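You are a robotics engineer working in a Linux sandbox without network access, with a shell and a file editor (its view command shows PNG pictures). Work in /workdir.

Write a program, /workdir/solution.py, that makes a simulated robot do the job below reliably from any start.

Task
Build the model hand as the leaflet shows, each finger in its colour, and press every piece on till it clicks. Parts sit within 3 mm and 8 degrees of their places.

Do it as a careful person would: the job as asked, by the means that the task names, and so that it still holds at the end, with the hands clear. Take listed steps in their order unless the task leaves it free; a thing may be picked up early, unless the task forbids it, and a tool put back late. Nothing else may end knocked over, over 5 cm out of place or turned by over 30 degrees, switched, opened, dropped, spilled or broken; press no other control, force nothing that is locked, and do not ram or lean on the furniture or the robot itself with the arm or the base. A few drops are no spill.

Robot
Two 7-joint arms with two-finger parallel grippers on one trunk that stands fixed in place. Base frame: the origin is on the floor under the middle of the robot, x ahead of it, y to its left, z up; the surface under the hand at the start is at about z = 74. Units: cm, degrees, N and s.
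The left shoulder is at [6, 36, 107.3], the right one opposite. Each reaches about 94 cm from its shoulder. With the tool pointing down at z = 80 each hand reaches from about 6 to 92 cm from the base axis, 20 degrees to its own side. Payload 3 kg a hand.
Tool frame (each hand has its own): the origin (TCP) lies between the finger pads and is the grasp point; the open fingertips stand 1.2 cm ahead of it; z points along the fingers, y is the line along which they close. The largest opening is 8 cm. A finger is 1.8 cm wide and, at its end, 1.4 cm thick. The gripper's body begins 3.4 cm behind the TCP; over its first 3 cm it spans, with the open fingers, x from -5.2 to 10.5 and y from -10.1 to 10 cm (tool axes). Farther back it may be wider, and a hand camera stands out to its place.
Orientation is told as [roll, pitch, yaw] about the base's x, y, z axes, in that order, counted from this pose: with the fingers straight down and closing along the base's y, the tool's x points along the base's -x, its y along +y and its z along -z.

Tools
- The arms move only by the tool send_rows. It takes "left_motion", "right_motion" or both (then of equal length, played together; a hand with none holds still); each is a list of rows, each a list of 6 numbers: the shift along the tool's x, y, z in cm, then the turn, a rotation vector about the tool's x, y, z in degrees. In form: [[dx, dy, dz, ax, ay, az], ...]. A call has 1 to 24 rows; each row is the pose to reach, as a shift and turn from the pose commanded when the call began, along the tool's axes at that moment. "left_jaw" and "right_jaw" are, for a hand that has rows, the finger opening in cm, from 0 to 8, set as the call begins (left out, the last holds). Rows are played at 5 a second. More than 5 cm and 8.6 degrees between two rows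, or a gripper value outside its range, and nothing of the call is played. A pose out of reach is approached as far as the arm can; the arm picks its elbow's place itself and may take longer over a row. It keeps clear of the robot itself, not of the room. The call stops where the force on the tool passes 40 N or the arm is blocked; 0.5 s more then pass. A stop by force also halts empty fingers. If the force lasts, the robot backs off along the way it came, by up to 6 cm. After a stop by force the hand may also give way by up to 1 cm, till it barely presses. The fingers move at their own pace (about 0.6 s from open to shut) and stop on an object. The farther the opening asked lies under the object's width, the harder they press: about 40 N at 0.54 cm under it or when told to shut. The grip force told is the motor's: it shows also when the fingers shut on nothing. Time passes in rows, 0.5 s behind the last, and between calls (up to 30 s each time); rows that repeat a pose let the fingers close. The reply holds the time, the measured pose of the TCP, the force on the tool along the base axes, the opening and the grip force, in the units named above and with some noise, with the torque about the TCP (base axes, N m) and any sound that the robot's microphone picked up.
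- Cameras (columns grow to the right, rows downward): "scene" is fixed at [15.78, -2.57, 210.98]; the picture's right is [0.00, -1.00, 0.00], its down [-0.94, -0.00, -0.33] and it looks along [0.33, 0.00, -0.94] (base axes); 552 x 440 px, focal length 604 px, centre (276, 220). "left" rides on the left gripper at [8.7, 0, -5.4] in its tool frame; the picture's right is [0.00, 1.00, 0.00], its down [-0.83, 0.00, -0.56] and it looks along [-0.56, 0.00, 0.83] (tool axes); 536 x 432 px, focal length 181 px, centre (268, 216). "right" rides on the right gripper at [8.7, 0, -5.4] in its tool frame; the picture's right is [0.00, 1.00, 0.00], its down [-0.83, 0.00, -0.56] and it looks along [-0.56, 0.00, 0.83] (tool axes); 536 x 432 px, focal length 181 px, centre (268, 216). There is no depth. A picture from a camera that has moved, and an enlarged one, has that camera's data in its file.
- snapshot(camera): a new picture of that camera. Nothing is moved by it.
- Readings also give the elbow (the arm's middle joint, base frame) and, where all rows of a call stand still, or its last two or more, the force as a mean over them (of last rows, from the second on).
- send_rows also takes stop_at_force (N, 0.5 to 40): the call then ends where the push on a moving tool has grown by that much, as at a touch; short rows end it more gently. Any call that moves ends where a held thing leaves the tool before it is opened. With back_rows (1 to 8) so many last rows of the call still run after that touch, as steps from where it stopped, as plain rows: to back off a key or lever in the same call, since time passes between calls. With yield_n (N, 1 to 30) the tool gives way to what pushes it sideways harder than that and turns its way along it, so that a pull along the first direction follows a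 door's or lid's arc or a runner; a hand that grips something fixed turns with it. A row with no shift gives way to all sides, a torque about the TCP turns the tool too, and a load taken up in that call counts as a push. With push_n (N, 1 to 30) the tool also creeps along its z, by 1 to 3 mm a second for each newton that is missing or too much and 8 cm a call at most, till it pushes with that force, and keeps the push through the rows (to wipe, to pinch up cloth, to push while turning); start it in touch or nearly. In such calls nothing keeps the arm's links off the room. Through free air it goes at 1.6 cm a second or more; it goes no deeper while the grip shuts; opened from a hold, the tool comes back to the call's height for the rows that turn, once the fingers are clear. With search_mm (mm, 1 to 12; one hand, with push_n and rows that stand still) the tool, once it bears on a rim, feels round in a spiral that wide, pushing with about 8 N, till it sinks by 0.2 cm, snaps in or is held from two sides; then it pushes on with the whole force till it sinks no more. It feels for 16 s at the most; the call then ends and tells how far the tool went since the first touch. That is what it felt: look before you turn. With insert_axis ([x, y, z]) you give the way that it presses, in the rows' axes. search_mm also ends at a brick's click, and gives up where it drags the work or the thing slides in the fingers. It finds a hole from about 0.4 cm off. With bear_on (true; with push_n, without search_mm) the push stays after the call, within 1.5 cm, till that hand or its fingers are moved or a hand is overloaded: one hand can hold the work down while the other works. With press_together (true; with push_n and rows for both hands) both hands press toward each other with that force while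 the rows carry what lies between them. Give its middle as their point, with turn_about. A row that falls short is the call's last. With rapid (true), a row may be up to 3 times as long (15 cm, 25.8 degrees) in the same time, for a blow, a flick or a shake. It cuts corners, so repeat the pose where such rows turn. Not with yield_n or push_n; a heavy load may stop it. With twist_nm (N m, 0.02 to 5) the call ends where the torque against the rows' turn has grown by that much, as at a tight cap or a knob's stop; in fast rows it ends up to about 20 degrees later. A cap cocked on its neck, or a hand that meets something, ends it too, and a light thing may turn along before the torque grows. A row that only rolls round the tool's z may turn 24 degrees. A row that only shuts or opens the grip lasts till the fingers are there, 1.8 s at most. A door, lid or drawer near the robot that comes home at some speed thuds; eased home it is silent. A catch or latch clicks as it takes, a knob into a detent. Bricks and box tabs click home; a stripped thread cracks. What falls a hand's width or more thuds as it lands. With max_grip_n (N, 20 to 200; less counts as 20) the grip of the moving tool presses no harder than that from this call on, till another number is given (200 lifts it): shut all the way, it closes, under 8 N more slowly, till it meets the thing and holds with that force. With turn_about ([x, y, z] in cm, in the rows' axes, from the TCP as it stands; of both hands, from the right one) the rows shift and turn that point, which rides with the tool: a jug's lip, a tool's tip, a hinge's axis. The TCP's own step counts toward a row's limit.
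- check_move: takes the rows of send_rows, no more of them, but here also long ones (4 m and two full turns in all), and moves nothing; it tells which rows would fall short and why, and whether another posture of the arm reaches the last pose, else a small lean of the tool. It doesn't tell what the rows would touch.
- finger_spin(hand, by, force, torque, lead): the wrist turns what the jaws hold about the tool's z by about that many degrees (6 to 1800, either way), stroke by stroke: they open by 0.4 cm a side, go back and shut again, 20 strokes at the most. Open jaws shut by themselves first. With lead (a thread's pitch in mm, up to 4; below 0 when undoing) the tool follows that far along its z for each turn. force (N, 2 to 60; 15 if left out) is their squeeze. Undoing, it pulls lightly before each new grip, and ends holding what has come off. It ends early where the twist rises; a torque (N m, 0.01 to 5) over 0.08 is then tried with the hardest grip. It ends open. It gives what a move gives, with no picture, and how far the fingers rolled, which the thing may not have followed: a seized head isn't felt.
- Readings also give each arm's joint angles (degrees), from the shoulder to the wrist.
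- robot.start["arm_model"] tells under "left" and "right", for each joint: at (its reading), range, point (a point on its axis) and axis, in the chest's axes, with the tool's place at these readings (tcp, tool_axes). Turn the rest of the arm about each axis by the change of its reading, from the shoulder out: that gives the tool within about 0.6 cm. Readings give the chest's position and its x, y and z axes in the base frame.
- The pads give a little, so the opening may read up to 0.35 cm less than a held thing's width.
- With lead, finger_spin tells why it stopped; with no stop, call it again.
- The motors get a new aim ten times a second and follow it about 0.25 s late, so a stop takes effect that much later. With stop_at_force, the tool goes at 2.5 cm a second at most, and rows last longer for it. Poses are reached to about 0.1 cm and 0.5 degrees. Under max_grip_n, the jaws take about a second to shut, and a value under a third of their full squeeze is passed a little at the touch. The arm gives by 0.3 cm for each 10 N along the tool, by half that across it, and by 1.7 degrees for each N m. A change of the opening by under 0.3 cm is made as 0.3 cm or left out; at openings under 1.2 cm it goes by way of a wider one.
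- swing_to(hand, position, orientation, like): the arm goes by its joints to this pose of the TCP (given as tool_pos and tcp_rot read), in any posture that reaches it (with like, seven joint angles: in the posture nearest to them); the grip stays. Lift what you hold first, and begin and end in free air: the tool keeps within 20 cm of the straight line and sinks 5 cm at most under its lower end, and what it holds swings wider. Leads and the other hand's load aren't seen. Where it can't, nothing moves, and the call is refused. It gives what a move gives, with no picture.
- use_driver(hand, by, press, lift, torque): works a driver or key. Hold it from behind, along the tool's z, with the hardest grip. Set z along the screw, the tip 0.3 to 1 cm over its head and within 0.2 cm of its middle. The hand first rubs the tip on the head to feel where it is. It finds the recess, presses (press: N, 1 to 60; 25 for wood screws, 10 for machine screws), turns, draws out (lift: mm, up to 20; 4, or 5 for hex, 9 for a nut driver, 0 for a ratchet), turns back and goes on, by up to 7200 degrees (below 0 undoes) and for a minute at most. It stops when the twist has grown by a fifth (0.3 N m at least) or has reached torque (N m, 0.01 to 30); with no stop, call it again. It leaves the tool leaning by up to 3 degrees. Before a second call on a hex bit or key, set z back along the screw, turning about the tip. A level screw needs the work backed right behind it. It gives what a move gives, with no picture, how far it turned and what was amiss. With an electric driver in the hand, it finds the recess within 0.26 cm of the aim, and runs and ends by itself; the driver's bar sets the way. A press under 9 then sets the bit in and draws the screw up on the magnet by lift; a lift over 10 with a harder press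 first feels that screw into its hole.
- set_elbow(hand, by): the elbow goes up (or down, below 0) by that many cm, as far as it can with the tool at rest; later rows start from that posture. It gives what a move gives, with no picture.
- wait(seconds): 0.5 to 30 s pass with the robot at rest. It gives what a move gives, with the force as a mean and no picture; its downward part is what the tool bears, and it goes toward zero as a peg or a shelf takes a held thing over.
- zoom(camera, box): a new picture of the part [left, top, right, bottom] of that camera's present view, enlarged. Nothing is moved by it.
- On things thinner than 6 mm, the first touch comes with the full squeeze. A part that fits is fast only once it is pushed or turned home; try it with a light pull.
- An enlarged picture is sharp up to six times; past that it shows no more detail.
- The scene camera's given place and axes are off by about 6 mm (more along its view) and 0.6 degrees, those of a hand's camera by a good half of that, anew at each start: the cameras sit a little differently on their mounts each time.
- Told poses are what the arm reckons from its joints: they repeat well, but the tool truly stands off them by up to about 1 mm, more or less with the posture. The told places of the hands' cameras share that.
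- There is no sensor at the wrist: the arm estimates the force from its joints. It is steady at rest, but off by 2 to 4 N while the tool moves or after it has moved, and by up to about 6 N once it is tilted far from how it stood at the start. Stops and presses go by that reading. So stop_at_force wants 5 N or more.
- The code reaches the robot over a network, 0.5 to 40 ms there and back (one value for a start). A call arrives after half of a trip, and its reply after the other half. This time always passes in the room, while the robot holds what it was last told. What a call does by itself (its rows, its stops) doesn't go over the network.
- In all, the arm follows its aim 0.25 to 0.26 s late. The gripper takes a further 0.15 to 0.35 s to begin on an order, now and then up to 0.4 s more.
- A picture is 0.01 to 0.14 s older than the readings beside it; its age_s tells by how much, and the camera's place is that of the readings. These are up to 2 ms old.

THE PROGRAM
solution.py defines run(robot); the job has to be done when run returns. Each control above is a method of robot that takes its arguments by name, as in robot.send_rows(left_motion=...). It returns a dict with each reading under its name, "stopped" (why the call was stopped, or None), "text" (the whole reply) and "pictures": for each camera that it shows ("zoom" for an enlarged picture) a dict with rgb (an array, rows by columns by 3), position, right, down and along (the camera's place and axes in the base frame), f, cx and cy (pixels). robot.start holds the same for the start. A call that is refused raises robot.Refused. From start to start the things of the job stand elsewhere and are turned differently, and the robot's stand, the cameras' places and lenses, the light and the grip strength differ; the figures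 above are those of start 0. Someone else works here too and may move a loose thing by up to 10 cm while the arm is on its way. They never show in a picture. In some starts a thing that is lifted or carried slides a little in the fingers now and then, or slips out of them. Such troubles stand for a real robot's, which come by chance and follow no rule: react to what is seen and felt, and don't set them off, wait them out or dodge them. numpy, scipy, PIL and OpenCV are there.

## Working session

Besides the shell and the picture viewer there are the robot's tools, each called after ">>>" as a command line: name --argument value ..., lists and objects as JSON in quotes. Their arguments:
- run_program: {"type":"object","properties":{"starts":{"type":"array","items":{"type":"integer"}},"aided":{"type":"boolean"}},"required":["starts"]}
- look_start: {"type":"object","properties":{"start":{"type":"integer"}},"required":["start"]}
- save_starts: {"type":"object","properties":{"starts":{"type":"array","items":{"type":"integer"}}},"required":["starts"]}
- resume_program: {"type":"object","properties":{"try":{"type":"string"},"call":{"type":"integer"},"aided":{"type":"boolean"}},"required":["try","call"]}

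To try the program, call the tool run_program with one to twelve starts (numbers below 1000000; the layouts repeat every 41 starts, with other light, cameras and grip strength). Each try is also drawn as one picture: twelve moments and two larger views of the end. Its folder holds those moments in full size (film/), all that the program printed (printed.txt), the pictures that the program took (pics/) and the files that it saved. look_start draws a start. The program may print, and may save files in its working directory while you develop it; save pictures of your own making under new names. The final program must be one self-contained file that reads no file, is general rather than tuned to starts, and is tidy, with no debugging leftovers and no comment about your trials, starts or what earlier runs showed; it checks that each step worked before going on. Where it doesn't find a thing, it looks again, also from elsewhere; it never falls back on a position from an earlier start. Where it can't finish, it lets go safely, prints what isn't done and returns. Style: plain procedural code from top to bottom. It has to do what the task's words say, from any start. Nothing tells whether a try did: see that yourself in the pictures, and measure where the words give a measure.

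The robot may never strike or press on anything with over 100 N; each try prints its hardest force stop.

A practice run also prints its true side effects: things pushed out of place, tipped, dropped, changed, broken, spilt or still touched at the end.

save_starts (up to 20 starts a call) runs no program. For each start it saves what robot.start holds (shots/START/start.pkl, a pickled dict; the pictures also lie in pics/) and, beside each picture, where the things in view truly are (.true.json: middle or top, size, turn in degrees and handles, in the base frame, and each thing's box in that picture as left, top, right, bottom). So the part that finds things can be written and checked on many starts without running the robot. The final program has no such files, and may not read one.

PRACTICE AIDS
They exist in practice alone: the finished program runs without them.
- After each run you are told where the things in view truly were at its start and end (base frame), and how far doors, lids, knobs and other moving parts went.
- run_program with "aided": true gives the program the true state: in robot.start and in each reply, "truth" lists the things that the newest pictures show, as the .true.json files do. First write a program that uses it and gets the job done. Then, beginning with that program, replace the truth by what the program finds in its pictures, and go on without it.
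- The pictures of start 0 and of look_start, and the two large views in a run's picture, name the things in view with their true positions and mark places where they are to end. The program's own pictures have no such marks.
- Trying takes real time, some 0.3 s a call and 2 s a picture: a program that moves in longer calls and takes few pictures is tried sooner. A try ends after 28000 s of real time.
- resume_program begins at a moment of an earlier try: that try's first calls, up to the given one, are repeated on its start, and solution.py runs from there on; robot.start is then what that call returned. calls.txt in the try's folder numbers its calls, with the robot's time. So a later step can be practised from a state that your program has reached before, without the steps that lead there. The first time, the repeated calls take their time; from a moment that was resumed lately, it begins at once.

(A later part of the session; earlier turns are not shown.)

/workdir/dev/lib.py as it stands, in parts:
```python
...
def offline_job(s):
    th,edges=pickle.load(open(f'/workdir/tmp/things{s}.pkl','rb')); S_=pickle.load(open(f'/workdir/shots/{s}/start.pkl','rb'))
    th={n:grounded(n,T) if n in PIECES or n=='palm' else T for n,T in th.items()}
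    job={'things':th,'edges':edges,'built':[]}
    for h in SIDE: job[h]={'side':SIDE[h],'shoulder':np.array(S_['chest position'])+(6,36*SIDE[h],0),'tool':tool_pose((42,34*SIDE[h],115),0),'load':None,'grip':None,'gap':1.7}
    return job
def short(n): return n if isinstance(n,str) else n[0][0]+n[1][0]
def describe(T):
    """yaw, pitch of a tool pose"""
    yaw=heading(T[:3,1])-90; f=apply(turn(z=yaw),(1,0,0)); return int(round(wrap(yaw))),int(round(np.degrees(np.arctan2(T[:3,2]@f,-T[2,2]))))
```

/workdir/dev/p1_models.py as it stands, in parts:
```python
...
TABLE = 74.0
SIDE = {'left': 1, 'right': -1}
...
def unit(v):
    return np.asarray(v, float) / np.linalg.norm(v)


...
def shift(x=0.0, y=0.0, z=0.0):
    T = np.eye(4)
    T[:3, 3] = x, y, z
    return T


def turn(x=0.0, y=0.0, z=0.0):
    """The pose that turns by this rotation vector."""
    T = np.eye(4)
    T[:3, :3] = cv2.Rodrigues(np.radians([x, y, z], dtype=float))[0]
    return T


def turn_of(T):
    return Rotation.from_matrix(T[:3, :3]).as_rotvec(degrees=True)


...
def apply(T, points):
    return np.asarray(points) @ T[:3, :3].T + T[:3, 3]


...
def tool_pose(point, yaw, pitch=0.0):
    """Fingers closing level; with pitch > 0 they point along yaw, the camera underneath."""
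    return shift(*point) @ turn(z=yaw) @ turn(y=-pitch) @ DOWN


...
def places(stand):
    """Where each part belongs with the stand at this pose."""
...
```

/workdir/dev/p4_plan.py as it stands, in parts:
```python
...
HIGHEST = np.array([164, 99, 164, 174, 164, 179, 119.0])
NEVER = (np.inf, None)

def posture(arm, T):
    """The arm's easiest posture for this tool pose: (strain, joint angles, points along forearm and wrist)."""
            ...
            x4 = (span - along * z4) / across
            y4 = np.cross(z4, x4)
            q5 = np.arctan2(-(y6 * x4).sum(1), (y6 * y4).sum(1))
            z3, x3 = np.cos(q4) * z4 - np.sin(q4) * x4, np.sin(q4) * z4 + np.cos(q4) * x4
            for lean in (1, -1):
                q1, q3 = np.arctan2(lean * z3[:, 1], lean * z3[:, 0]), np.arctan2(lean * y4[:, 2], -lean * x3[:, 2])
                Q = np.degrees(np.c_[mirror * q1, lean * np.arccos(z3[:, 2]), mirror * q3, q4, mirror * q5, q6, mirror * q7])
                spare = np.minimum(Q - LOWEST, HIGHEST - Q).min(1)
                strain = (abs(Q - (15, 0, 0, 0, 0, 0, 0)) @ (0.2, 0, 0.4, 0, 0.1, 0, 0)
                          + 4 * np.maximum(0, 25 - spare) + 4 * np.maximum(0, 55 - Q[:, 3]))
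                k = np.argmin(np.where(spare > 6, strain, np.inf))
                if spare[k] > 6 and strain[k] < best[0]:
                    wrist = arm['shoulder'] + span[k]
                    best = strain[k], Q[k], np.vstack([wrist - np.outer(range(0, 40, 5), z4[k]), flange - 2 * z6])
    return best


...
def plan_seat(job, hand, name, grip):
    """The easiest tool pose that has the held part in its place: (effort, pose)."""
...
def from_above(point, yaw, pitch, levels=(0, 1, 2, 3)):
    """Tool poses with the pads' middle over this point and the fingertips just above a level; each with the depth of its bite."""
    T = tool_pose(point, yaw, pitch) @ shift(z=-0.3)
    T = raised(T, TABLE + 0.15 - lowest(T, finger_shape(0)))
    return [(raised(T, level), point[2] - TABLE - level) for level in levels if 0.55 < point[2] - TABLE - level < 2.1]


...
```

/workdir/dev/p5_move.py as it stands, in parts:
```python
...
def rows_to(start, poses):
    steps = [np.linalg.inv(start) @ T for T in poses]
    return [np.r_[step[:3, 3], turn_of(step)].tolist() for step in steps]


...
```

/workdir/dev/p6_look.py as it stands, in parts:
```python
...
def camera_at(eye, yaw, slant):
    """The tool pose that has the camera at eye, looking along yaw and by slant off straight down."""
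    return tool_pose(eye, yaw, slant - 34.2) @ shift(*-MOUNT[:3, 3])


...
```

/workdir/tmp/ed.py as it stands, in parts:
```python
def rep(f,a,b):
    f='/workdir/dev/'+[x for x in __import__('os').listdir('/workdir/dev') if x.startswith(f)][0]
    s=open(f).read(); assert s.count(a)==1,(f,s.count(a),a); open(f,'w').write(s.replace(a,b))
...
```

```bash
cd /workdir; cat dev/p2_see.py dev/p3_find.py
```

```text
# ---------------------------------------------------------------- pictures

# Colour sectors about the table's own colour: from, to (degrees) and the least saturation.
HUES = {'red': (-22, 45, 0.45), 'orange': (-69, -22, 0.58), 'yellow': (-110, -69, 0.58),
        'green': (-200, -110, 0.40), 'blue': (80, 160, 0.48)}
BLUR = 1.0
COOL = np.array([-0.45, 0.89], np.float32)


def project(view, points):
    """Pixel places and depths of points."""
    p = (points - view['eye']) @ view['axes'].T
    depth = np.maximum(p[..., 2], 0.5)
    return view['centre'] + view['f'] * p[..., :2] / depth[..., None], depth


def on_level(view, pixels, z):
    """Where the rays through these pixels meet the level z."""
    pixels = np.asarray(pixels, float)
    rays = np.concatenate([(pixels - view['centre']) / view['f'], np.ones_like(pixels[..., :1])], -1) @ view['axes']
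    return view['eye'] + rays * (z - view['eye'][2]) / np.minimum(rays[..., 2:], -0.02)


def sample(image, pixels, outside=0):
    pixels = np.asarray(pixels, np.float32)
    return cv2.remap(image, pixels[..., 0], pixels[..., 1], cv2.INTER_LINEAR, borderValue=outside)


def silhouette(view, parts):
    mask = np.zeros(view['light'].shape, np.uint8)
    for part in parts:
        corners = np.clip(project(view, part)[0], -3e4, 3e4) * 16
        cv2.fillConvexPoly(mask, cv2.convexHull(corners.astype(np.int32)), 1, shift=4)
    return mask


def tool_of(picture):
    """The pose of the tool whose camera took this picture."""
    told = shift(*picture['position'])
    told[:3, :3] = np.c_[picture['right'], picture['down'], picture['along']]
    return told @ np.linalg.inv(MOUNT)


def make_view(picture, gap, camera, hiding=()):
    """A hand camera's picture: its corrected place, its colours against the table's, and what the gripper and these parts leave open."""
    tool = tool_of(picture)
    lens = tool @ camera['mount']
    colour = np.log(cv2.GaussianBlur(picture['rgb'].astype(np.float32), (0, 0), 0.8) + 6)
    view = {'tool': tool, 'eye': lens[:3, 3], 'axes': lens[:3, :3].T, 'f': picture['f'],
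            'centre': np.array([picture['cx'], picture['cy']]) - 0.5, 'light': colour.mean(2),
            'chroma': colour[..., [0, 2]] - colour[..., [1]] - camera['table'], 'scores': {}}
    view['rgb'] = picture['rgb']  # dbg
    gripper = silhouette(view, placed(tool, finger_shape(gap) + GRIPPER_BODY[:1]) + list(hiding))
    view['open'] = (cv2.distanceTransform(1 - gripper, cv2.DIST_L2, 3) > view['f'] / 200).astype(np.float32)
    return view


def against_table(view):
    """Per pixel: its whiteness, and its coolness and brightness over those of the table round it, which sun and shade tint."""
    both = np.dstack([view['chroma'] @ COOL, view['light']])
    few = both[::8, ::8]
    plain = ((np.linalg.norm(view['chroma'], axis=2) < 0.24) & (view['open'] > 0))[::8, ::8]
    usual = np.median(few[plain], 0) if plain.sum() > 50 else np.array([0, np.median(few[..., 1])], np.float32)
    white = (both - usual) @ np.array([1, 0.25], np.float32)
    plain &= abs(white[::8, ::8]) < 0.1
    half = max(6, int(13 / 8 * view['f'] / max(15, view['eye'][2] - TABLE)))
    ground = np.zeros((9, 11, 2), np.float32)
    for i, j in np.ndindex(9, 11):
        window = np.s_[max(0, 6 * i + 3 - half):6 * i + 3 + half, max(0, 6 * j + 3 - half):6 * j + 3 + half]
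        ground[i, j] = np.median(few[window][plain[window]], 0) if plain[window].sum() > 10 else usual
    return white, *np.moveaxis(both - cv2.resize(ground, both.shape[1::-1]), 2, 0)


def colour_scores(view, colour):
    """Per pixel: how much it has this colour (above 0 if it has), and whether it tells anything (0 or 1)."""
    scores = view['scores']
    if colour in HUES and colour not in scores:
        red, blue = view['chroma'][..., 0], view['chroma'][..., 1]
        first, last, least = HUES[colour]
        inside = (np.degrees(np.arctan2(blue, red)) - first) % 360 < last - first
        scores[colour] = np.where(inside, np.clip((np.hypot(red, blue) - least) / 0.2, -1, 1), -1), view['open']
    elif colour not in scores:
        coloured = np.max([colour_scores(view, hue)[0] for hue in HUES], 0) > 0
        white, cool, light = against_table(view)
        grey = (cool - 0.1 * np.clip(light, -1.2, 0.5) - 0.1) / 0.05
        wood = (-cool - 0.12 * np.clip(light, -0.4, 0.6) - 0.15) / 0.08
        white = (white - 0.07) / 0.04
        for key, score, covered in (('grey', grey, coloured), ('white', white, coloured), ('wood', wood, coloured | (grey > 1))):
            scores[key] = np.clip(score, -2, 6 if key == 'grey' else 1), view['open'] * (1 - cv2.dilate(covered.astype(np.uint8), np.ones((5, 5))))
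    return scores[colour]


def outline(view, parts, count=160):
    """Points along the silhouette of these parts, with their outward directions in the picture."""
    starts, ends = [], []
    for part in parts:
        hull = part[cv2.convexHull(project(view, part)[0].astype(np.float32), returnPoints=False)[:, 0]]
        starts.append(hull)
        ends.append(np.roll(hull, -1, 0))
    starts, ends = np.vstack(starts), np.vstack(ends)
    runs = project(view, ends)[0] - project(view, starts)[0]
    lengths = np.linalg.norm(runs, axis=1) + 1e-9
    total = np.cumsum(lengths)
    along = np.arange(0.3, total[-1], max(1.5, total[-1] / count / len(parts) ** 0.5))
    i = np.searchsorted(total, along)
    points = ends[i] + (starts[i] - ends[i]) * ((total[i] - along) / lengths[i])[:, None]
    normals = runs[i][:, ::-1] * (1, -1) / lengths[i][:, None]
    if len(parts) > 1 and len(points):
        free = sample(silhouette(view, parts), [project(view, points)[0] + 2 * normals])[0] == 0
        points, normals = points[free], normals[free]
    return points, normals


def edge_offsets(view, colour, pixels, normals, reach):
    """How far along each normal the colour steps down (pixels), how clearly, and whether the place shows."""
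    step = max(0.5, reach / 24)
    width = int(round(max(2.5, 0.2 * reach) / step))
    count = int(round(reach / step)) + width
    offsets = step * np.arange(-count, count + 1)
    lines = pixels[:, None] + offsets[:, None] * normals[:, None]
    score, known = (sample(image, lines) for image in colour_scores(view, colour))
    drop = -ndimage.correlate1d(score, np.sign(np.arange(-width, width + 1)) / width, axis=1)
    known = ndimage.minimum_filter1d(known, 2 * width + 1, axis=1) > 0.5
    peaks = known & (drop >= ndimage.maximum_filter1d(drop, 3, axis=1)) & (abs(offsets) <= reach)
    rows = np.arange(len(pixels))
    best = np.clip(np.argmax(peaks * np.minimum(drop, 4) * np.exp(-(offsets / reach) ** 2), 1), 1, 2 * count - 1)
    before, at, after = (drop[rows, best + k] for k in (-1, 0, 1))
    fine = np.clip((after - before) / np.maximum(2 * (2 * at - before - after), 1e-6), -0.5, 0.5)
    return offsets[best] + step * fine, np.clip(1.5 * at - 0.5, 0, 1) * peaks[rows, best], known[:, count]


def filling(T, shapes, views):
    """How far the shapes are filled with their colour in these views, from -1 to 1."""
    good = shown = 0.0
    for colour, parts in shapes.items():
        for view in views:
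            mask = cv2.erode(silhouette(view, placed(T, parts)), np.ones((3, 3))) > 0
            score, known = colour_scores(view, colour)
            good += (np.clip(2 * score[mask], -1, 1) * known[mask]).sum()
            shown += known[mask].sum()
    return good / max(shown, 10.0)


def fit(T, shapes, views, spread, reaches=(0.8, 0.5, 0.3, 0.2, 0.1, 0.1)):
    """Moves the pose T till the outlines of shapes {colour: parts} lie on the edges in the views.

    spread is how far T may be off: cm along and degrees about the base's axes. Each view may
    also be off sideways a little, the more the farther away, and blur may move all its edges in
    or out. Gives the fit's quality (0 to 1) and the pose.
    """
    middle = np.vstack([part for parts in shapes.values() for part in parts]).mean(0)
    play = [0.03 + 0.008 * max(0, np.linalg.norm(view['eye'] - apply(T, middle)) - 10) for view in views]
    prior = np.r_[spread[:3], np.radians(spread[3:]), np.ravel([(side, side, BLUR) for side in play])] ** -2.0
    gone = np.zeros(len(prior))
    eased = views
    for reach in reaches:
        centre = apply(T, middle)
        normal, pull = np.diag(prior), -prior * gone
        met, shown = 0.0, 1e-9
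        for k, view in enumerate(eased):
            for colour, parts in shapes.items():
                points, normals = outline(view, placed(T, parts))
                if len(points) < 4:
                    continue
                pixels, depth = project(view, points)
                pixel = depth.mean() / view['f']
                offsets, sure, known = edge_offsets(view, colour, pixels, normals, max(3.0, reach / pixel))
                errors = (offsets - gone[8 + 3 * k]) * depth / view['f']
                slant = (normals * (pixels - view['centre'])).sum(1) / view['f']
                push = normals @ view['axes'][:2] - slant[:, None] * view['axes'][2]
                J = np.zeros((len(points), len(prior)))
                J[:, :6] = np.c_[push, np.cross(points - centre, push)]
                J[:, 6 + 3 * k:9 + 3 * k] = np.c_[normals, depth / view['f']]
                weight = sure / (1 + (errors / max(0.4 * reach, pixel)) ** 2) * 40 / max(40, len(points))
                weight /= (0.015 + pixel + 0.1 * reach) ** 2
                normal += J.T @ (J * weight[:, None])
                pull += J.T @ (errors * weight)
                met += np.mean(sure * known * np.exp(-(errors / max(0.5 * reach, 0.05 + pixel)) ** 2)) / pixel
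                shown += (0.7 * known.mean() + 0.3) / pixel
        step = np.linalg.solve(normal, pull)
        gone += step
        T = shift(*(centre + step[:3])) @ turn(*np.degrees(step[3:6])) @ shift(*-centre) @ T
        slips = gone[6:].reshape(-1, 3)[:, :2]
        eased = [dict(view, eye=view['eye'] - slip @ view['axes'][:2]) for view, slip in zip(views, slips)]
    return met / shown * np.clip(0.4 + filling(T, shapes, eased), 0, 1), T


def true_mount(view):
    """Where the camera sits on the gripper, from its view of the open pads; None if they don't show clearly."""
    pads = {'pad': [PAD, PAD * (1, -1, 1)]}
    light = view['light']
    dark = np.percentile(light[silhouette(view, placed(view['tool'], pads['pad'])) > 0], 20)
    score = np.clip(((dark + np.median(light)) / 2 + 0.1 - light) / 0.2, -1, 1).astype(np.float32)
    view['scores']['pad'] = score, np.ones_like(score)
    quality, seen = fit(view['tool'], pads, [view], [1, 1, 1, 0.4, 0.4, 0.4], (1.0, 0.8, 0.5, 0.3, 0.2, 0.1, 0.1))
    return np.linalg.inv(seen) @ view['tool'] @ MOUNT if quality > 0.4 else None


# ---------------------------------------------------------------- finding things

CELL = 0.25
CORNER = np.array([10.0, -75.0])
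GRID = CORNER + CELL * np.dstack(np.mgrid[:420, :600])
ON_TABLE = [1.5, 1.5, 0.01, 0.01, 0.01, 10]


def looks(name):
    """The parts of a thing that show its outline, by their colour."""
    if name in PIECES:
        return {name[0]: SHAPES[name]}
    if name == 'palm':
        return {'grey': SHAPES[name]}
    return {'wood': SHAPES[name] if name == 'rack' else SHAPES[name][:1]}


def middle(name, T):
    return apply(T, PALM_MIDDLE if name == 'palm' else (0, 0, PIECES[name][1] / 2 if name in PIECES else 2))


def showing(views, point, size):
    """The sharpest views of a thing of this size at this point; a second from the same place only if the first cuts it off."""
    chosen, whole = [], []
    for view in sorted(views, key=lambda v: np.linalg.norm(point - v['eye']) / v['f']):
        pixel, depth = project(view, point)
        room = min(*pixel, *(np.array(view['light'].shape[::-1]) - pixel)) * depth / view['f']
        if room > -size / 4 and depth > 3 and all(np.linalg.norm(view['eye'] - eye) > 0.5 for eye in whole):
            chosen.append(view)
            whole += [view['eye']] * int(room > size / 2)
    return chosen[:4]


def colour_map(views, colour, z):
    """From above, at the level z: the middle one of the scores that the views give, 0 where none tells."""
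    points = np.dstack([GRID, np.full(GRID.shape[:2], z)])
    maps = []
    for view in views:
        score, known = (sample(image, project(view, points)[0]) for image in colour_scores(view, colour))
        maps.append(np.where(known > 0.9, score, np.inf))
    maps = np.sort(maps, 0)
    told = np.isfinite(maps).sum(0)
    return np.where(told > 0, np.take_along_axis(maps, np.maximum(told[None] - 1, 0) // 2, 0)[0], 0).astype(np.float32)


def best_rectangle(scores, length, width, angles):
    """The pose on the table of the rectangle that has the best scores inside and the worst round it."""
    small = cv2.resize(np.clip(scores, -1, 1), None, fx=0.5, fy=0.5, interpolation=cv2.INTER_AREA)
    x, y = 2 * CELL * np.mgrid[-50:51, -50:51]
    found = []
    for angle in angles:
        c, s = np.cos(np.radians(angle)), np.sin(np.radians(angle))
        beyond = np.maximum(abs(x * c + y * s) - length / 2, abs(y * c - x * s) - width / 2)
        fits = cv2.filter2D(small, -1, ((beyond < 0) - 0.6 * ((beyond > 0) & (beyond < 1.5))).astype(np.float32))
        i, j = np.unravel_index(np.argmax(fits), fits.shape)
        found.append((fits[i, j], angle, *GRID[2 * i, 2 * j]))
    _, angle, x, y = max(found)
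    return shift(x, y, TABLE) @ turn(z=angle)


def footprint(parts, margin=0.0):
    mask = np.zeros(GRID.shape[:2], np.uint8)
    for part in parts:
        cv2.fillConvexPoly(mask, cv2.convexHull(((part[:, 1::-1] - CORNER[::-1]) / CELL * 16).astype(np.int32)), 1, shift=4)
    return cv2.distanceTransform(1 - mask, cv2.DIST_L2, 3) <= margin / CELL


def table_edge(view, start, way):
    """How far from start the table goes along this way: to the first step in brightness or colour."""
    steps = np.arange(0, 30, 0.25)
    points = start + steps[:, None, None] * np.array(way) + np.arange(-7, 7, 0.5)[:, None] * np.cross(way, (0, 0, 1))
    pixels = project(view, points)[0]
    strip = np.median(np.dstack([sample(view['light'], pixels), 2 * sample(view['chroma'], pixels)]), 1)
    change = np.linalg.norm(strip[4:] - strip[:-4], axis=1) > 0.25
    return steps[np.argmax(change) + 3] if change.any() else steps[-1]


def open_table(edges, leaflet):
    """The cells of the table, without those behind the leaflet."""
    inside = (GRID[..., 0] > edges['near']) & (GRID[..., 1] < edges['left']) & (GRID[..., 1] > edges['right'])
    return inside & ~footprint(placed(leaflet, [box(0.3, 60, -21.5, 21.5, 0, 0)]))


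def best_fit(name, guesses, views, spread, reaches):
    """Fits a thing roughly from each guess and finely from the best three; gives (quality, pose)."""
    rough = sorted((fit(T, looks(name), views[:2], spread, reaches) for T in guesses), key=lambda found: -found[0])
    return max((fit(T, looks(name), views, spread) for _, T in rough[:3]), key=lambda found: found[0])


def share_out(fits, least):
    """From fits {(spot, name): (quality, pose)}, the pose for each name such that all go best with a spot of their own."""
    spots, names = (list(dict.fromkeys(key[k] for key in fits)) for k in (0, 1))
    gains = np.array([[max(0, fits[spot, name][0] - least) for name in names] for spot in spots]).reshape(len(spots), len(names))
    log('share', [fits[spots[i], names[j]][0] for i, j in zip(*linear_sum_assignment(-gains))])  # dbg
    return {names[j]: fits[spots[i], names[j]][1] for i, j in zip(*linear_sum_assignment(-gains)) if gains[i, j] > 0}


def find_leaflet(views):
    """The leaflet's pose: where its rim is white in these views and the ground just outside is not."""
    inside, outside = (np.array([(-out, y, max(0, -out)) for y in range(-20, 21)]
                                + [(z / 4, side * (21 + out), z) for side in (-1, 1) for z in range(1, 20)]) for out in (-0.6, 0.6))
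    places = np.mgrid[70:100:0.5, -20:20:0.5, TABLE:TABLE + 1].reshape(3, -1, 1).transpose(1, 2, 0)
    found = []
    for yaw in range(-24, 25, 2):
        gain = sum(sign * sample(np.clip(colour_scores(view, 'white')[0], -1, 1), project(view, places + apply(turn(z=yaw), rim))[0], -1)
                   for view in views for sign, rim in ((1, inside), (-1, outside))).sum(1)
        found.append((gain.max(), yaw, *places[gain.argmax(), 0]))
    _, yaw, x, y, z = max(found)
    return shift(x, y, z) @ turn(z=yaw)


def right_way_round(stand, views):
    """The stand's pose or that turned by half a turn, whichever has the lettering at -y."""
    x, y = np.mgrid[-3.5:3.5:0.1, 2.9:4.4:0.1]
    marks = {-1: [0.0], 1: [0.0]}
    for view in showing(views, stand[:3, 3], 12):
        clear = view['open'] * (1 - cv2.dilate(silhouette(view, placed(stand, STUMP)), np.ones((9, 9))))
        for side in marks:
            pixels = project(view, apply(stand, np.dstack([x, side * y, 0 * x + 2])))[0]
            light, seen = sample(view['light'], pixels), sample(clear, pixels) > 0.9
            if seen.mean() > 0.5:
                marks[side].append(np.median(abs(light[3:] - light[:-3])[seen[3:] & seen[:-3]]))
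    log('s', [10 * max(marks[-1]), 10 * max(marks[1])])  # dbg
    return stand if max(marks[-1]) > max(marks[1]) else stand @ turn(z=180)


def find_wooden(views, free):
    """The poses of the boards, the stand and the rack."""
    names = ('long board', 'short board', 'stand', 'rack')
    wood = np.where(free, colour_map(views, 'wood', TABLE + 1.2), -1)
    untried, fits = wood.copy(), {}
    for spot, size in enumerate(names):
        rough = best_rectangle(untried, *np.ptp(SHAPES[size][0], axis=0)[:2], range(0, 180, 5))
        seen = showing(views, rough[:3, 3], 18)
        near = np.where(footprint(placed(rough, SHAPES[size][:1]), 3), untried, -1)
        for name in names:
            T = best_rectangle(near, *np.ptp(SHAPES[name][0], axis=0)[:2], range(0, 180, 5))
            fits[spot, name] = fit(T, looks(name), seen, ON_TABLE, (1.5, 1.2, 0.8, 0.5, 0.3, 0.2)) if seen else (0, T)
        best = max(names, key=lambda name: fits[spot, name][0])
        untried[footprint(placed(fits[spot, best][1], SHAPES[best][:1]), 0.7)] = -1
    return share_out(fits, 0.25)


def find_palm(views, free):
    """The palm's pose, lying on either face or upright on a grey patch within the free cells, or None."""
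    grey = colour_map(views, 'grey', TABLE + 2.5)
    spots, found = [], [(0.4, None)]
    for least in (0, 2, 3.5):
        labels, count = ndimage.label(ndimage.binary_opening((grey > least) & free, np.ones((5, 5))))
        for patch in (GRID[labels == k + 1] for k in range(count)):
            spot = patch.mean(0)
            if 8 < len(patch) * CELL ** 2 < 200 and all(np.linalg.norm(spot - other) > 1.5 for other in spots):
                spots.append(spot)
    for spot in spots:
        seen = showing(views, np.r_[spot, TABLE + 2], 14)
        guesses = [shift(*spot, TABLE + z) @ turn(z=yaw) @ turn(x=tilt) @ shift(*-PALM_MIDDLE)
                   for z, tilt in ((1.4, 90), (1.4, -90), (4.8, 0)) for yaw in range(0, 360, 30)]
        if seen:
            found.append(best_fit('palm', guesses, seen, [2, 2, 0.7, 8, 8, 25], (2, 1.5, 1, 0.7, 0.5)))
    log('palm', [round(f[0], 2) for f in found[1:]])  # dbg
    pose = max(found, key=lambda f: f[0])[1]
    return None if pose is None else grounded('palm', pose)


def heights_at(heights, points):
    i, j = np.moveaxis(np.rint((points[..., :2] - CORNER) / CELL).astype(int), -1, 0)
    return heights[np.clip(i, 0, heights.shape[0] - 1), np.clip(j, 0, heights.shape[1] - 1)]


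def piece_spots(views, colour, floor):
    """Where patches of this colour lie on the things whose heights floor gives: (point, heading of the patch)."""
    spots = []
    for view in sorted(views, key=lambda v: (v['eye'][2] - TABLE) / v['f']):
        score, known = colour_scores(view, colour)
        count, labels = cv2.connectedComponents(((score > 0) & (known > 0) & ~view.get(colour, np.False_)).astype(np.uint8))
        for k in range(1, count):
            pixels = np.argwhere(labels == k)[:, ::-1]
            levels = TABLE + np.array([0.9, 1.9, 2.9])
            points = np.array([on_level(view, pixels.mean(0), z) for z in levels])
            area = len(pixels) * (project(view, points[0])[1] / view['f']) ** 2
            if not 1.2 < area < 60 or heights_at(floor, points[0]) > TABLE + 15:
                continue
            votes = [np.mean([np.prod([sample(image, [[project(other, point)[0]]]) for image in colour_scores(other, colour)])
                              for other in showing(views, point, 0) or [view]]) for point in points]
            votes -= 0.2 * abs(levels - 0.9 - heights_at(floor, points))
            point = points[np.argmax(votes)]
            if max(votes) > 0 and all(np.linalg.norm((point - other)[:2]) > 1.3 for other, _ in spots):
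                flat = on_level(view, pixels, point[2])[:, :2]
                spots.append((point, heading(np.linalg.eigh(np.cov(flat.T))[1][:, 1])))
    return spots


def fit_piece(name, point, yaw, views):
    """The best pose for this piece about a point: lying either way round, leaning or standing."""
    centre = shift(z=-PIECES[name][1] / 2 - (0.15 if PIECES[name][2] else 0))
    ways = [turn(z=yaw + extra) @ turn(y=90) for extra in (0, 180, 60, 120, 240, 300)] + [np.eye(4)]
    return best_fit(name, [shift(*point) @ way @ centre for way in ways], views, [1, 1, 0.5, 15, 15, 30], (1.0, 0.7, 0.4, 0.2))


def find_pieces(views, names, floor, built, near=None):
    """The poses of those of these pieces that show besides the built ones; with near = (point, radius), only there."""
    found = {}
    for colour in dict.fromkeys(name[0] for name in names):
        left = [name for name in names if name[0] == colour]
        for view in views:
            parts = [part for name, T in built.items() if name[0] == colour for part in placed(T, SHAPES[name])]
            view[colour] = ndimage.binary_dilation(silhouette(view, parts), iterations=10)
        for _ in range(2):
            fits = {}
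            for spot, (point, yaw) in enumerate(piece_spots(views, colour, floor) if left else []):
                seen = showing(views, point, 5)
                if seen and (near is None or np.linalg.norm((point - near[0])[:2]) < near[1]):
                    fits.update({(spot, name): fit_piece(name, point, yaw, seen) for name in left})
            for name, T in share_out(fits, 0.45).items():
                if all(np.linalg.norm(middle(name, T) - middle(*other)) > 1.3 for other in found.items()):
                    found[name] = grounded(name, T)
                    left.remove(name)
                    for view in views:
                        view[colour] |= ndimage.binary_dilation(silhouette(view, placed(T, SHAPES[name])), iterations=3)
    return found


def grounded(name, T):
    """A part's measured pose, laid flat on the table or a board where it nearly is so, and never below the table."""
    centre = middle(name, T)
    half, up = (1.2, T[:3, 1] * np.sign(T[2, 1])) if name == 'palm' else (PIECES[name][0], unit((0, 0, 1) - T[2, 2] * T[:3, 2] + 1e-9))
    over = centre[2] - half - TABLE
    if up[2] > np.cos(np.radians(6)) and (over < 0.2 or abs(over - 1) < 0.2):
        return shift(*centre[:2], TABLE + half + (over > 0.5)) @ turning(up, (0, 0, 1)) @ shift(*-centre) @ T
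    return raised(T, max(0, TABLE - lowest(T, SHAPES[name])))


def height_map(things):
    """The height of the highest thing over each cell."""
    heights = np.full(GRID.shape[:2], TABLE, np.float32)
    for name, T in things.items():
        for part in placed(T, SHAPES[name]):
            low, high = ((edge[:2] - CORNER) / CELL for edge in (part.min(0), part.max(0)))
            window = tuple(slice(max(0, int(a)), max(0, int(b) + 2)) for a, b in zip(low, high))
            faces = ConvexHull(part).equations
            level = GRID[window] @ faces[:, :2].T + faces[:, 3] - 0.1
            up = faces[:, 2] > 0.02
            top = np.min(-level[..., up] / faces[up, 2], -1)
            inside = (level + top[..., None] * faces[:, 2]).max(-1) < 0.02
            heights[window] = np.where(inside, np.maximum(heights[window], top - 0.1), heights[window])
    return heights
```

View /workdir/start0/pics/000_scene.png

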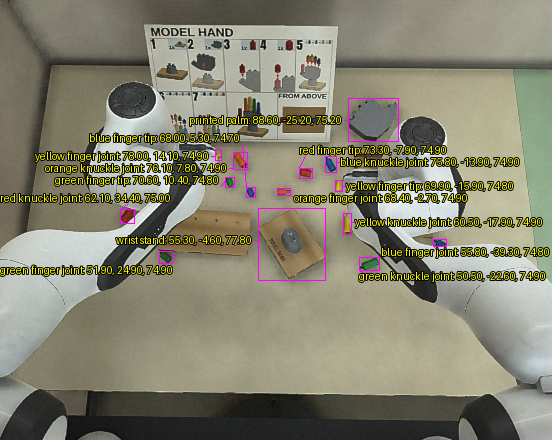

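```bash
cd /workdir; cat tmp/lg.sh tmp/ed.py tmp/pl.py; ls runs/016_start8 runs/016_start8/*/ | head -80; bash tmp/lg.sh 016_start8 60 140 260
```

```text
#!/bin/bash
# lg.sh run [from call] [to call] [width] : the log without plain sends and good routes
awk -v a=${2:-0} -v b=${3:-99999} '$1>=a && $1<=b' /workdir/runs/$1/log.txt | grep -v -E ' send [a-z]+ [0-9]+ \{[^s]*\} .*\(\)$' | grep -v 'room 2 z [0-9]* every row is in reach' | sed -E 's/ +/ /g; s/\[ /[/g' | cut -c1-${4:-250}
def rep(f,a,b):
    f='/workdir/dev/'+[x for x in __import__('os').listdir('/workdir/dev') if x.startswith(f)][0]
    s=open(f).read(); assert s.count(a)==1,(f,s.count(a),a); open(f,'w').write(s.replace(a,b))
def cut(f,a,b,new):
    """replace from the start of a up to the start of b"""
    f='/workdir/dev/'+[x for x in __import__('os').listdir('/workdir/dev') if x.startswith(f)][0]
    s=open(f).read(); i=s.index(a); j=s.index(b,i+1) if b else len(s); open(f,'w').write(s[:i]+new+s[j:])
exec(open('/workdir/dev/lib.py').read())
for s in map(int,sys.argv[1:]):
    job=offline_job(s); t=time.time(); th=job['things']
    c,p=plan_grip(job,'stand',SIDE); cs,site=plan_site(job,p['hand'],np.linalg.inv(p['tool'])@th['stand'])
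    out='%d stand %d%s site %d %s %.1fs'%(s,c,p['hand'][0],cs,site[:2,3],time.time()-t); job['site']=site; th['stand']=site
    t=time.time(); c,p=plan_grip(job,'palm',SIDE); out+=' palm %.0f %s'%(c,p and (p['hand'][0],describe(p['tool']),round(p['width'],1)))
    if p:
        G=np.linalg.inv(p['tool'])@th['palm']
        if abs(G[1,1])<0.7:
            job[p['hand']].update(load='palm',grip=G); th.pop('palm'); H=plan_handover(job,p['hand']); job[p['hand']]['load']=None
            out+=' H%d'%len(H)
            if H: out+=' %s %d %d'%(H[0][0][:3,3].round(),posture(job[p['hand']],H[0][0])[0],posture(job[OTHER[p['hand']]],H[0][1])[0])
    out+=' %.1fs\n  '%(time.time()-t); P=places(site); th['palm']=P['palm']
    for n in PIECES:
        if n in th:
            t=time.time(); c,p=plan_grip(job,n,SIDE); out+=' %s%.0f'%(short(n),c)
            if p:
                G=np.linalg.inv(p['tool'])@th[n]; out+=p['hand'][0]
                if plan_seat(job,p['hand'],n,G)[1] is None:
                    th.pop(n); job[p['hand']].update(load=n,grip=G); ca,T=plan_aside(job,p['hand']); job[p['hand']]['load']=None; out+='>%.0f'%ca
            if time.time()-t>2: out+='(%.0fs)'%(time.time()-t)
        th[n]=P[n]
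    print(out,flush=True)
runs/016_start8:
c01.pkl
c02.pkl
calls.txt
film
film.png
k028_survey.pkl
k035_inspect.pkl
k060_inspect.pkl
k066_inspect.pkl
k081_grip.pkl
k081_stand.pkl
k101_inspect.pkl
k115_stand.pkl
k116_grip.pkl
log.txt
pics
printed.txt
solution.py

runs/016_start8/film/:
00_0s.png
01_11s.png
02_23s.png
03_44s.png
04_55s.png
05_66s.png
06_75s.png
07_87s.png
08_100s.png
09_119s.png
10_134s.png
11_145s.png

runs/016_start8/pics/:
000_left.json
000_left.png
000_right.json
000_right.png
000_scene.json
000_scene.png
011_left.json
011_left.png
012_zoom.json
012_zoom.png
013_zoom.json
013_zoom.png
016_left.json
016_left.png
017_zoom.json
017_zoom.png
018_zoom.json
018_zoom.png
024_right.json
024_right.png
025_zoom.json
025_zoom.png
026_zoom.json
026_zoom.png
030_right.json
030_right.png
031_zoom.json
031_zoom.png
032_zoom.json
032_zoom.png
038_zoom.json
038_zoom.png
041_zoom.json
041_zoom.png
067_zoom.json
067_zoom.png
070_zoom.json
070_zoom.png
074_zoom.json
074_zoom.png
078_zoom.json
078_zoom.png
095_zoom.json
095_zoom.png
115_zoom.json
60 t70 r98 inspected stand 0.78 [0.04 0.26] ((stand [47.92 -6.01 77.8 ] 0 0 err [0.02 0.09 -0. ] 0.00 0))
60 t70 r103 STEP 15
60 t70 r103 plan palm 3.14 (right (-90 -1) 3.80)
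66 t81 r116 neighbour rack 0.76 (0.10 0.14)
66 t81 r116 inspected palm 0.85 [0.18 0.57] ((palm [73.04 -26.62 79.22] -90 1 err [-0.06 0.08 -0.08] -90.00 0))
66 t81 r116 plan palm 3.37 (right (-90 -1) 3.80)
71 t87 r122 send right 2 {stop_at_force:12} [73.12 -28.34 81.18] off [0.07 0.28] 3.83 ()
72 t88 r124 picked palm 0.07 2.38 2.40
81 t97 r143 stand 0.52 [0.03 -0.12 0. ] 0.14
81 t97 r143 grip palm 0.74 16 [-0.03 -0.03 -0.03] [0.18 -0.13 0.11]
90 t113 r173 send right 1 {push_n:30 search_mm:4 insert_axis:(-0.00 -0.00 1.00)} [47.79 -6.39 86.8 ] off [1.84 0.32] 2.38 (the right tool went since the first touch: [-0.15, -0.39, -0.12] heard: snap stopped in row 1 (right hand): it sank and bears again, or i
90 t113 r173 pressed palm (0 0) [-0.13 -0.4 -0.09] (the right tool went since the first touch: [-0.15, -0.39, -0.12] heard: snap stopped in row 1 (right hand): it sank and bears again, or is held from two sides; the commanded pose is now the measured one)
92 t115 r176 STEP 14
92 t115 r176 plan (red knuckle) 22.29 (left (-9 -35) 3.60)
101 t125 r189 share (0.95)
101 t125 r189 share ()
101 t125 r189 inspected (red knuckle) 1.00 [0.19 0.49] ((rk [54.5 20.65 75.1 ] 81 90 err [-0.1 0.05 0.1 ] 81.00 89))
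101 t125 r189 plan (red knuckle) 18.21 (left (-9 -24) 3.60)
107 t131 r194 send left 1 {stop_at_force:12} [54.8 20.61 75.63] off [0.03 0.33] 3.59 ()
108 t132 r196 picked (red knuckle) 0.03 2.00 2.20
110 t133 r200 route left roll -213 room 2 z 94 left hand would fall short: row 12, 13, 14, 19, 22, 23 (row 12: joint 7 at its end (1 is at the shoulder); short by 0.1 cm and 24.0 degrees; another posture of the arm reaches the last pose)
115 t142 r214 stand 0.35 [0.07 -0.52 0. ] 0.24
116 t142 r216 grip (red knuckle) 0.74 16 [-0.12 -0.02 0.34] [0.33 -2.51 -0.79]
117 t142 r218 route left roll -236 room 2 z 95 left hand would fall short: row 9, 10, 11, 12, 13, 14, 18 (row 9: joint 6, 7 at its end (1 is at the shoulder); short by 0.2 cm and 79.0 degrees; another posture of the arm reaches the last pose)
118 t142 r218 route left roll 124 room 2 z 95 left hand would fall short: row 4, 5 (row 4: joint 6 at its end (1 is at the shoulder); short by 2.0 cm and 0.0 degrees; another posture of the arm reaches the last pose)
121 t145 r223 REFUSED swing_to it found no way there; nothing moved
121 t145 r223 TROUBLE (red knuckle) it found no way there; nothing moved
121 t145 r223 _answer:53 < call:67 < go:1553 < travel:1053 < press_on:1395 < add_part:1455 < do_step:1478
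```

```bash
cd /workdir; bash tmp/lg.sh 016_start8 0 59 300 | head -40; cat > tmp/t.py <<'E'
exec(open('/workdir/dev/lib.py').read())
job=offline_job(8)
for x in (48,52,56):
    for h in SIDE:
        s,q,_=posture(job[h],camera_at((x,SIDE[h]*22,112),180,0)); print(x,h,round(s),q)
for sx in (48,52):
  for lean in (45,66):
    for yaw in (0,-20,-40,-60):
        s,q,_=posture(job['left'],tool_pose((sx-6.8,0,86),yaw,lean)); print(sx,lean,yaw,np.round(s),None if q is None else q.round())
E
python tmp/t.py
```

```text
3 t4 r4 route left roll -147 room 2 z 104 left hand would fall short: row 15 (row 15: joint 7 at its end (1 is at the shoulder); short by 0.1 cm and 28.0 degrees; another posture of the arm reaches the last pose)
3 t4 r4 route left roll 213 room -11.70 z 110 
6 t10 r9 swing left [17.76 -32.3 -0.3 167.59 -40.49 15.3 -126. ] (22.00 -44.30 0.90 158.90 -21.30 35.30 -142.80)
16 t14 r20 mount ((-0.28 -0.07 0.14 0.02 0.01 -0.01) (-0.26 -0.05 0.14 0.02 0.04 0.10) (-0.24 -0.10 0.13 0.01 -0.02 0.09))
28 t23 r36 mount ((-0.08 -0.00 -0.41 0.02 -0.05 -0.10) (-0.09 0.00 -0.40 0.02 -0.01 -0.05) (-0.08 -0.00 -0.39 0.04 -0.03 -0.01))
28 t23 r40 share (0.74 0.91 0.66 0.64)
28 t23 r40 s (0.49 0.10)
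28 t23 r41 palm (0.60 0.54)
28 t23 r42 share (0.99 0.95)
28 t23 r42 share ()
28 t23 r42 share (0.77 0.88 0.90)
28 t23 r43 share ()
28 t23 r43 share (0.90 0.98 0.90)
28 t23 r43 share ()
28 t23 r44 share (0.82 0.89 0.93)
28 t23 r44 share ()
28 t23 r45 share (0.96 0.81 0.87)
28 t23 r45 share ()
28 t23 r45 surveyed {near:21.50 left:57.75 right:-61.75} ((leaflet [81.5 6.5 77.8] 0 0) (long board [65.02 14.49 77.8 ] 89 0) (short board [49.84 -22.09 77.8 ] 61 0) (stand [62.83 -3.56 77.8 ] 2 0 err [0.13 0.44 -0. ] 2.00 0) (rack [73.03 -28.03 77.8 ] 90 0) (palm [72.95 -26.51 79.25] -90 1 err [-0.
28 t23 r45 site 18.08 [48. -6.]
28 t23 r51 plan stand 3.87 (right (2 0) 5.04)
35 t47 r71 inspected stand 0.81 [0.37 0.02] ((stand [62.76 -3.93 77.8 ] 2 0 err [0.06 0.07 -0. ] 2.00 0))
35 t47 r71 plan stand 3.71 (right (2 0) 5.04)
41 t54 r78 send right 2 {stop_at_force:12} [62.78 -3.93 79.23] off [0.04 0.41] 5.00 ()
42 t55 r81 picked stand 0.04 3.70 3.64
50 t63 r90 send right 1 {stop_at_force:7} [47.91 -6.01 79.22] off [0.5 0.22] 3.70 (stopped in row 1 (right hand): the force on the tool changed by as much as was asked; the commanded pose now lies on the row's line, as far along as the tool got)
48 left 79 [  17.76  -32.3    -0.3   167.59  -40.49   15.3  -126.  ]
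48 right 79 [  17.76  -32.3    -0.3   167.59  -40.49   15.3  -126.  ]
52 left 54 [  15.47  -24.01   -0.57  161.24  -42.38   12.72 -126.  ]
52 right 54 [  15.47  -24.01   -0.57  161.24  -42.38   12.72 -126.  ]
56 left 28 [  16.17  -16.66   -3.07  154.61  -44.09   11.72 -126.  ]
56 right 28 [  16.17  -16.66   -3.07  154.61  -44.09   11.72 -126.  ]
48 45 0 50.0 [126.  48. -60. 149.  32.  -8.  48.]
48 45 -20 60.0 [  99.   23.  -52.  135. -140.   10. -186.]
48 45 -40 63.0 [ -43.   63.   75.  147. -141.   47.   93.]
48 45 -60 54.0 [ 105.   22.  -55.  142.  139.   29. -135.]
48 66 0 61.0 [137.  76. -56. 143.  67. -10.  39.]
48 66 -20 47.0 [  97.   20.  -42.  145. -139.   43. -183.]
48 66 -40 inf None
48 66 -60 95.0 [  33.   13.    8.  148.  157.   48. -174.]
52 45 0 48.0 [116.  49. -53. 138.  67.  -8.  12.]
52 45 -20 61.0 [123.  56. -64. 131. 138.  12. -72.]
52 45 -40 56.0 [ -41.   59.   72.  140. -140.   40.   93.]
52 45 -60 24.0 [  51.   17.   -7.  134.  139.   19. -150.]
52 66 0 60.0 [ 123.   55.  -71.  134. -103.   13. -183.]
52 66 -20 51.0 [  66.   18.  -17.  142. -144.   45. -189.]
52 66 -40 inf None
52 66 -60 73.0 [  32.   17.    6.  143.  152.   46. -171.]
```

```bash
cd /workdir; cat > tmp/e.py <<'E'
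exec(open('/workdir/tmp/ed.py').read())
rep('p5','''    steps = [np.linalg.inv(start) @ T for T in poses]
    return [np.r_[step[:3, 3], turn_of(step)].tolist() for step in steps]
''','''    """These poses as rows from the pose start; the turn keeps growing past half a circle."""
    rows = [np.zeros(6)]
    for step in np.linalg.inv(start) @ poses:
        near = turn_of(step)
        far = near - 360 * unit(near + 1e-9)
        rows.append(np.r_[step[:3, 3], min(near, far, key=lambda way: np.linalg.norm(way - rows[-1][3:]))])
    return np.array(rows[1:]).tolist()
''')
rep('p4','''                strain = (abs(Q - (15, 0, 0, 0, 0, 0, 0)) @ (0.2, 0, 0.4, 0, 0.1, 0, 0)
                          + 4 * np.maximum(0, 25 - spare) + 4 * np.maximum(0, 55 - Q[:, 3]))
''','''                strain = (abs(Q - USUAL) @ (0.2, 0, 0.4, 0, 0.1, 0, 0) + 4 * np.maximum(0, 55 - Q[:, 3])
                          + 3 * np.maximum(0, abs(Q - USUAL) - LEEWAY).sum(1) + 4 * np.maximum(0, 20 - spare))
''')
rep('p4','NEVER = (np.inf, None)','''USUAL = np.array([15, 0, 0, 90, 0, 73, -45.0])
LEEWAY = np.array([50, 90, 45, 90, 110, 110, 170.0])
NEVER = (np.inf, None)''')
E
python tmp/e.py; cat > tmp/t.py <<'E'
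exec(open('/workdir/dev/lib.py').read())
job=offline_job(8)
for sx in (48,52,55):
  for lean in (45,55,66):
    o=[]
    for yaw in (20,0,-20,-40,-60):
        s,q,_=posture(job['left'],tool_pose((sx-6.8,0,86),yaw,lean)); o.append('%d:%.0f %s'%(yaw,s,None if q is None else q[[0,2,3,4,5]].round().astype(int)))
    print(sx,lean,' '.join(o))
  for lean in (45,55,66):
    print('   fingers',lean,[[np.round(posture(job['left'],tool_pose((sx+3.45,y,z),yaw,lean))[0]) for yaw in (180,-160)] for y in (-6,6) for z in (90,97)])
E
python tmp/t.py | sed 's/np.float64//g'
```

```text
48 45 20:265 [-39 109 138  61  30] 0:199 [103 -34 132  98 -24] -20:196 [  79  -33  138 -132   17] -40:252 [ -41   74  146 -141   43] -60:144 [ 64 -17 139 146  20]
48 55 20:268 [-38 111 140  47  24] 0:245 [120 -46 136  88 -20] -20:142 [  61  -11  143 -136   34] -40:353 [ -41   73  148 -157   47] -60:199 [ 54  -9 143 154  33]
48 66 20:266 [-38 112 141  19  19] 0:71 [  57    2  143 -111   57] -20:126 [  60   -7  147 -139   50] -40:inf None -60:216 [ 33   8 148 157  48]
   fingers 45 [[(6.0), (8.0)], [(7.0), (8.0)], [(4.0), (5.0)], [(5.0), (6.0)]]
   fingers 55 [[(8.0), (7.0)], [(8.0), (8.0)], [(4.0), (5.0)], [(5.0), (4.0)]]
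   fingers 66 [[(76.0), (8.0)], [(74.0), (9.0)], [(5.0), (5.0)], [(5.0), (5.0)]]
52 45 20:278 [120 -67 139 -16  13] 0:168 [ 93 -29 129  92 -25] -20:171 [  69  -27  132 -135   14] -40:227 [ -38   70  139 -140   36] -60:110 [ 44   0 133 140  18]
52 55 20:294 [-46 112 136  47  20] 0:219 [108 -41 134  77 -25] -20:148 [  64  -18  137 -141   30] -40:341 [ -39   70  142 -158   42] -60:153 [ 46  -5 138 148  32]
52 66 20:289 [-45 112 138  16  16] 0:84 [  61   -7  138 -114   53] -20:136 [  66  -17  142 -144   45] -40:inf None -60:179 [ 32   6 143 152  46]
   fingers 45 [[(7.0), (7.0)], [(20.0), (7.0)], [(4.0), (5.0)], [(5.0), (5.0)]]
   fingers 55 [[(inf), (7.0)], [(inf), (7.0)], [(5.0), (5.0)], [(4.0), (5.0)]]
   fingers 66 [[(inf), (9.0)], [(inf), (7.0)], [(16.0), (5.0)], [(19.0), (4.0)]]
55 45 20:250 [113 -64 136 -19  13] 0:152 [ 91 -31 125  93 -22] -20:163 [  63  -24  128 -138   12] -40:204 [ -35   67  134 -139   31] -60:90 [ 45  -3 130 133  18]
55 55 20:287 [121 -68 136  -9  11] 0:201 [101 -39 132  72 -26] -20:150 [  65  -22  133 -145   26] -40:328 [ -37   68  137 -158   38] -60:122 [ 43  -4 134 144  31]
55 66 20:306 [-51 112 135  13  13] 0:92 [  63  -12  135 -116   49] -20:146 [  50   -4  138 -147   45] -40:inf None -60:153 [ 33   2 138 148  46]
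   fingers 45 [[(inf), (7.0)], [(inf), (8.0)], [(4.0), (4.0)], [(4.0), (4.0)]]
   fingers 55 [[(inf), (23.0)], [(inf), (29.0)], [(9.0), (4.0)], [(21.0), (4.0)]]
   fingers 66 [[(inf), (inf)], [(inf), (inf)], [(inf), (5.0)], [(inf), (4.0)]]
```

```bash
cd /workdir; cat > tmp/t.py <<'E'
exec(open('/workdir/dev/lib.py').read())
job=offline_job(8)
for sx,sy in ((48,0),(48,-6),(48,6),(44,0),(52,0)):
  site=shift(sx,sy,TABLE); P=places(site)
  for n in (('red','knuckle'),('red','tip')):
    job['things']={k:P[k] for k in ['stand','palm']+([('red','knuckle')] if n[1]=='tip' else [])}
    o=[]
    for way,pitch in ((0,-45),(0,-35),(0,-24),(180,20)):
        pose=shift(50,20,TABLE+1.1)@turn(y=90)
        T=from_above(apply(pose,(0,0,2.1)),way,pitch)[0][0]; G=np.linalg.inv(T)@pose
        c,S=plan_seat(job,'left',n,G)
        o.append('%d: %.0f %s %s'%(pitch,c,S is not None and describe(S),S is not None and posture(job['left'],S)[1].round().astype(int)))
    print(sx,sy,short(n),' | '.join(o))
E
python tmp/t.py | sed 's/np.float64//g; s/  */ /g'
```

```text
48 0 rk -45: 187 (-24, 45) [ 68 14 -23 139 -138 18 -201] | -35: 145 (-18, 55) [ 52 12 -1 144 -133 36 -201] | -24: 70 (0, 66) [ 57 17 3 143 -111 58 -201] | 20: 22 (-174, -70) [ 52 20 11 141 -105 67 -21]
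48 0 rt -45: 96 (156, 45) [ 42 33 -1 99 12 92 -168] | -35: 167 (-24, 55) [ 57 7 -9 145 -139 30 -201] | -24: 116 (-12, 66) [ 50 9 6 148 -125 52 -201] | 20: 21 (-174, -70) [ 65 15 -2 142 -101 63 -24]
48 -6 rk -45: 183 (-18, 45) [ 96 34 -28 139 56 -27 0] | -35: 175 (-24, 55) [ 64 17 -10 136 -134 32 -201] | -24: 101 (-12, 66) [ 62 20 -1 138 -120 52 -201] | 20: 23 (-180, -70) [ 56 24 9 134 -107 65 -24]
48 -6 rt -45: 98 (156, 45) [ 40 40 5 87 12 96 -162] | -35: 174 (-30, 55) [ 62 13 -11 137 -141 27 -201] | -24: 131 (-18, 66) [ 67 14 -9 140 -127 46 -201] | 20: 22 (-180, -70) [ 59 19 6 136 -105 63 -27]
48 6 rk -45: 165 (-18, 45) [ 63 8 -21 147 -138 21 -201] | -35: 111 (-6, 55) [ 56 8 -8 151 -123 40 -201] | -24: 57 (6, 66) [ 59 13 -2 149 -109 59 -198] | 20: 21 (-168, -70) [ 51 16 9 147 -102 68 -18]
48 6 rt -45: 95 (156, 45) [ 35 27 1 108 8 89 -171] | -35: 163 (-18, 55) [ 28 1 16 153 -139 33 -201] | -24: 83 (0, 66) [ 53 6 2 153 -115 55 -201] | 20: 23 (-174, -70) [ 38 9 20 151 -109 65 -21]
44 0 rk -45: 206 (-30, 45) [ 58 9 -9 144 -142 21 -201] | -35: 132 (-18, 55) [ 57 9 -1 149 -128 39 -201] | -24: 68 (-6, 66) [ 65 14 -1 148 -113 57 -198] | 20: 22 (-180, -70) [ 61 17 6 146 -107 66 -18]
44 0 rt -45: 97 (156, 45) [ 39 29 5 107 12 88 -165] | -35: 174 (-30, 55) [ 63 3 -11 150 -145 31 -198] | -24: 102 (-12, 66) [ 52 7 10 152 -120 54 -201] | 20: 26 (-174, -70) [ 40 14 28 146 -100 71 -24]
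52 0 rk -45: 168 (-6, 45) [ 92 34 -29 138 69 -26 -6] | -35: 136 (-12, 55) [ 67 17 -19 138 -127 32 -201] | -24: 82 (0, 66) [ 61 19 -7 139 -114 53 -201] | 20: 21 (-168, -70) [ 48 24 12 135 -102 68 -24]
52 0 rt -45: 95 (156, 45) [ 37 38 2 90 9 96 -168] | -35: 174 (-24, 55) [ 59 11 -15 139 -145 27 -198] | -24: 128 (-12, 66) [ 48 12 3 143 -130 49 -201] | 20: 20 (-168, -70) [ 54 18 5 136 -99 65 -27]
```

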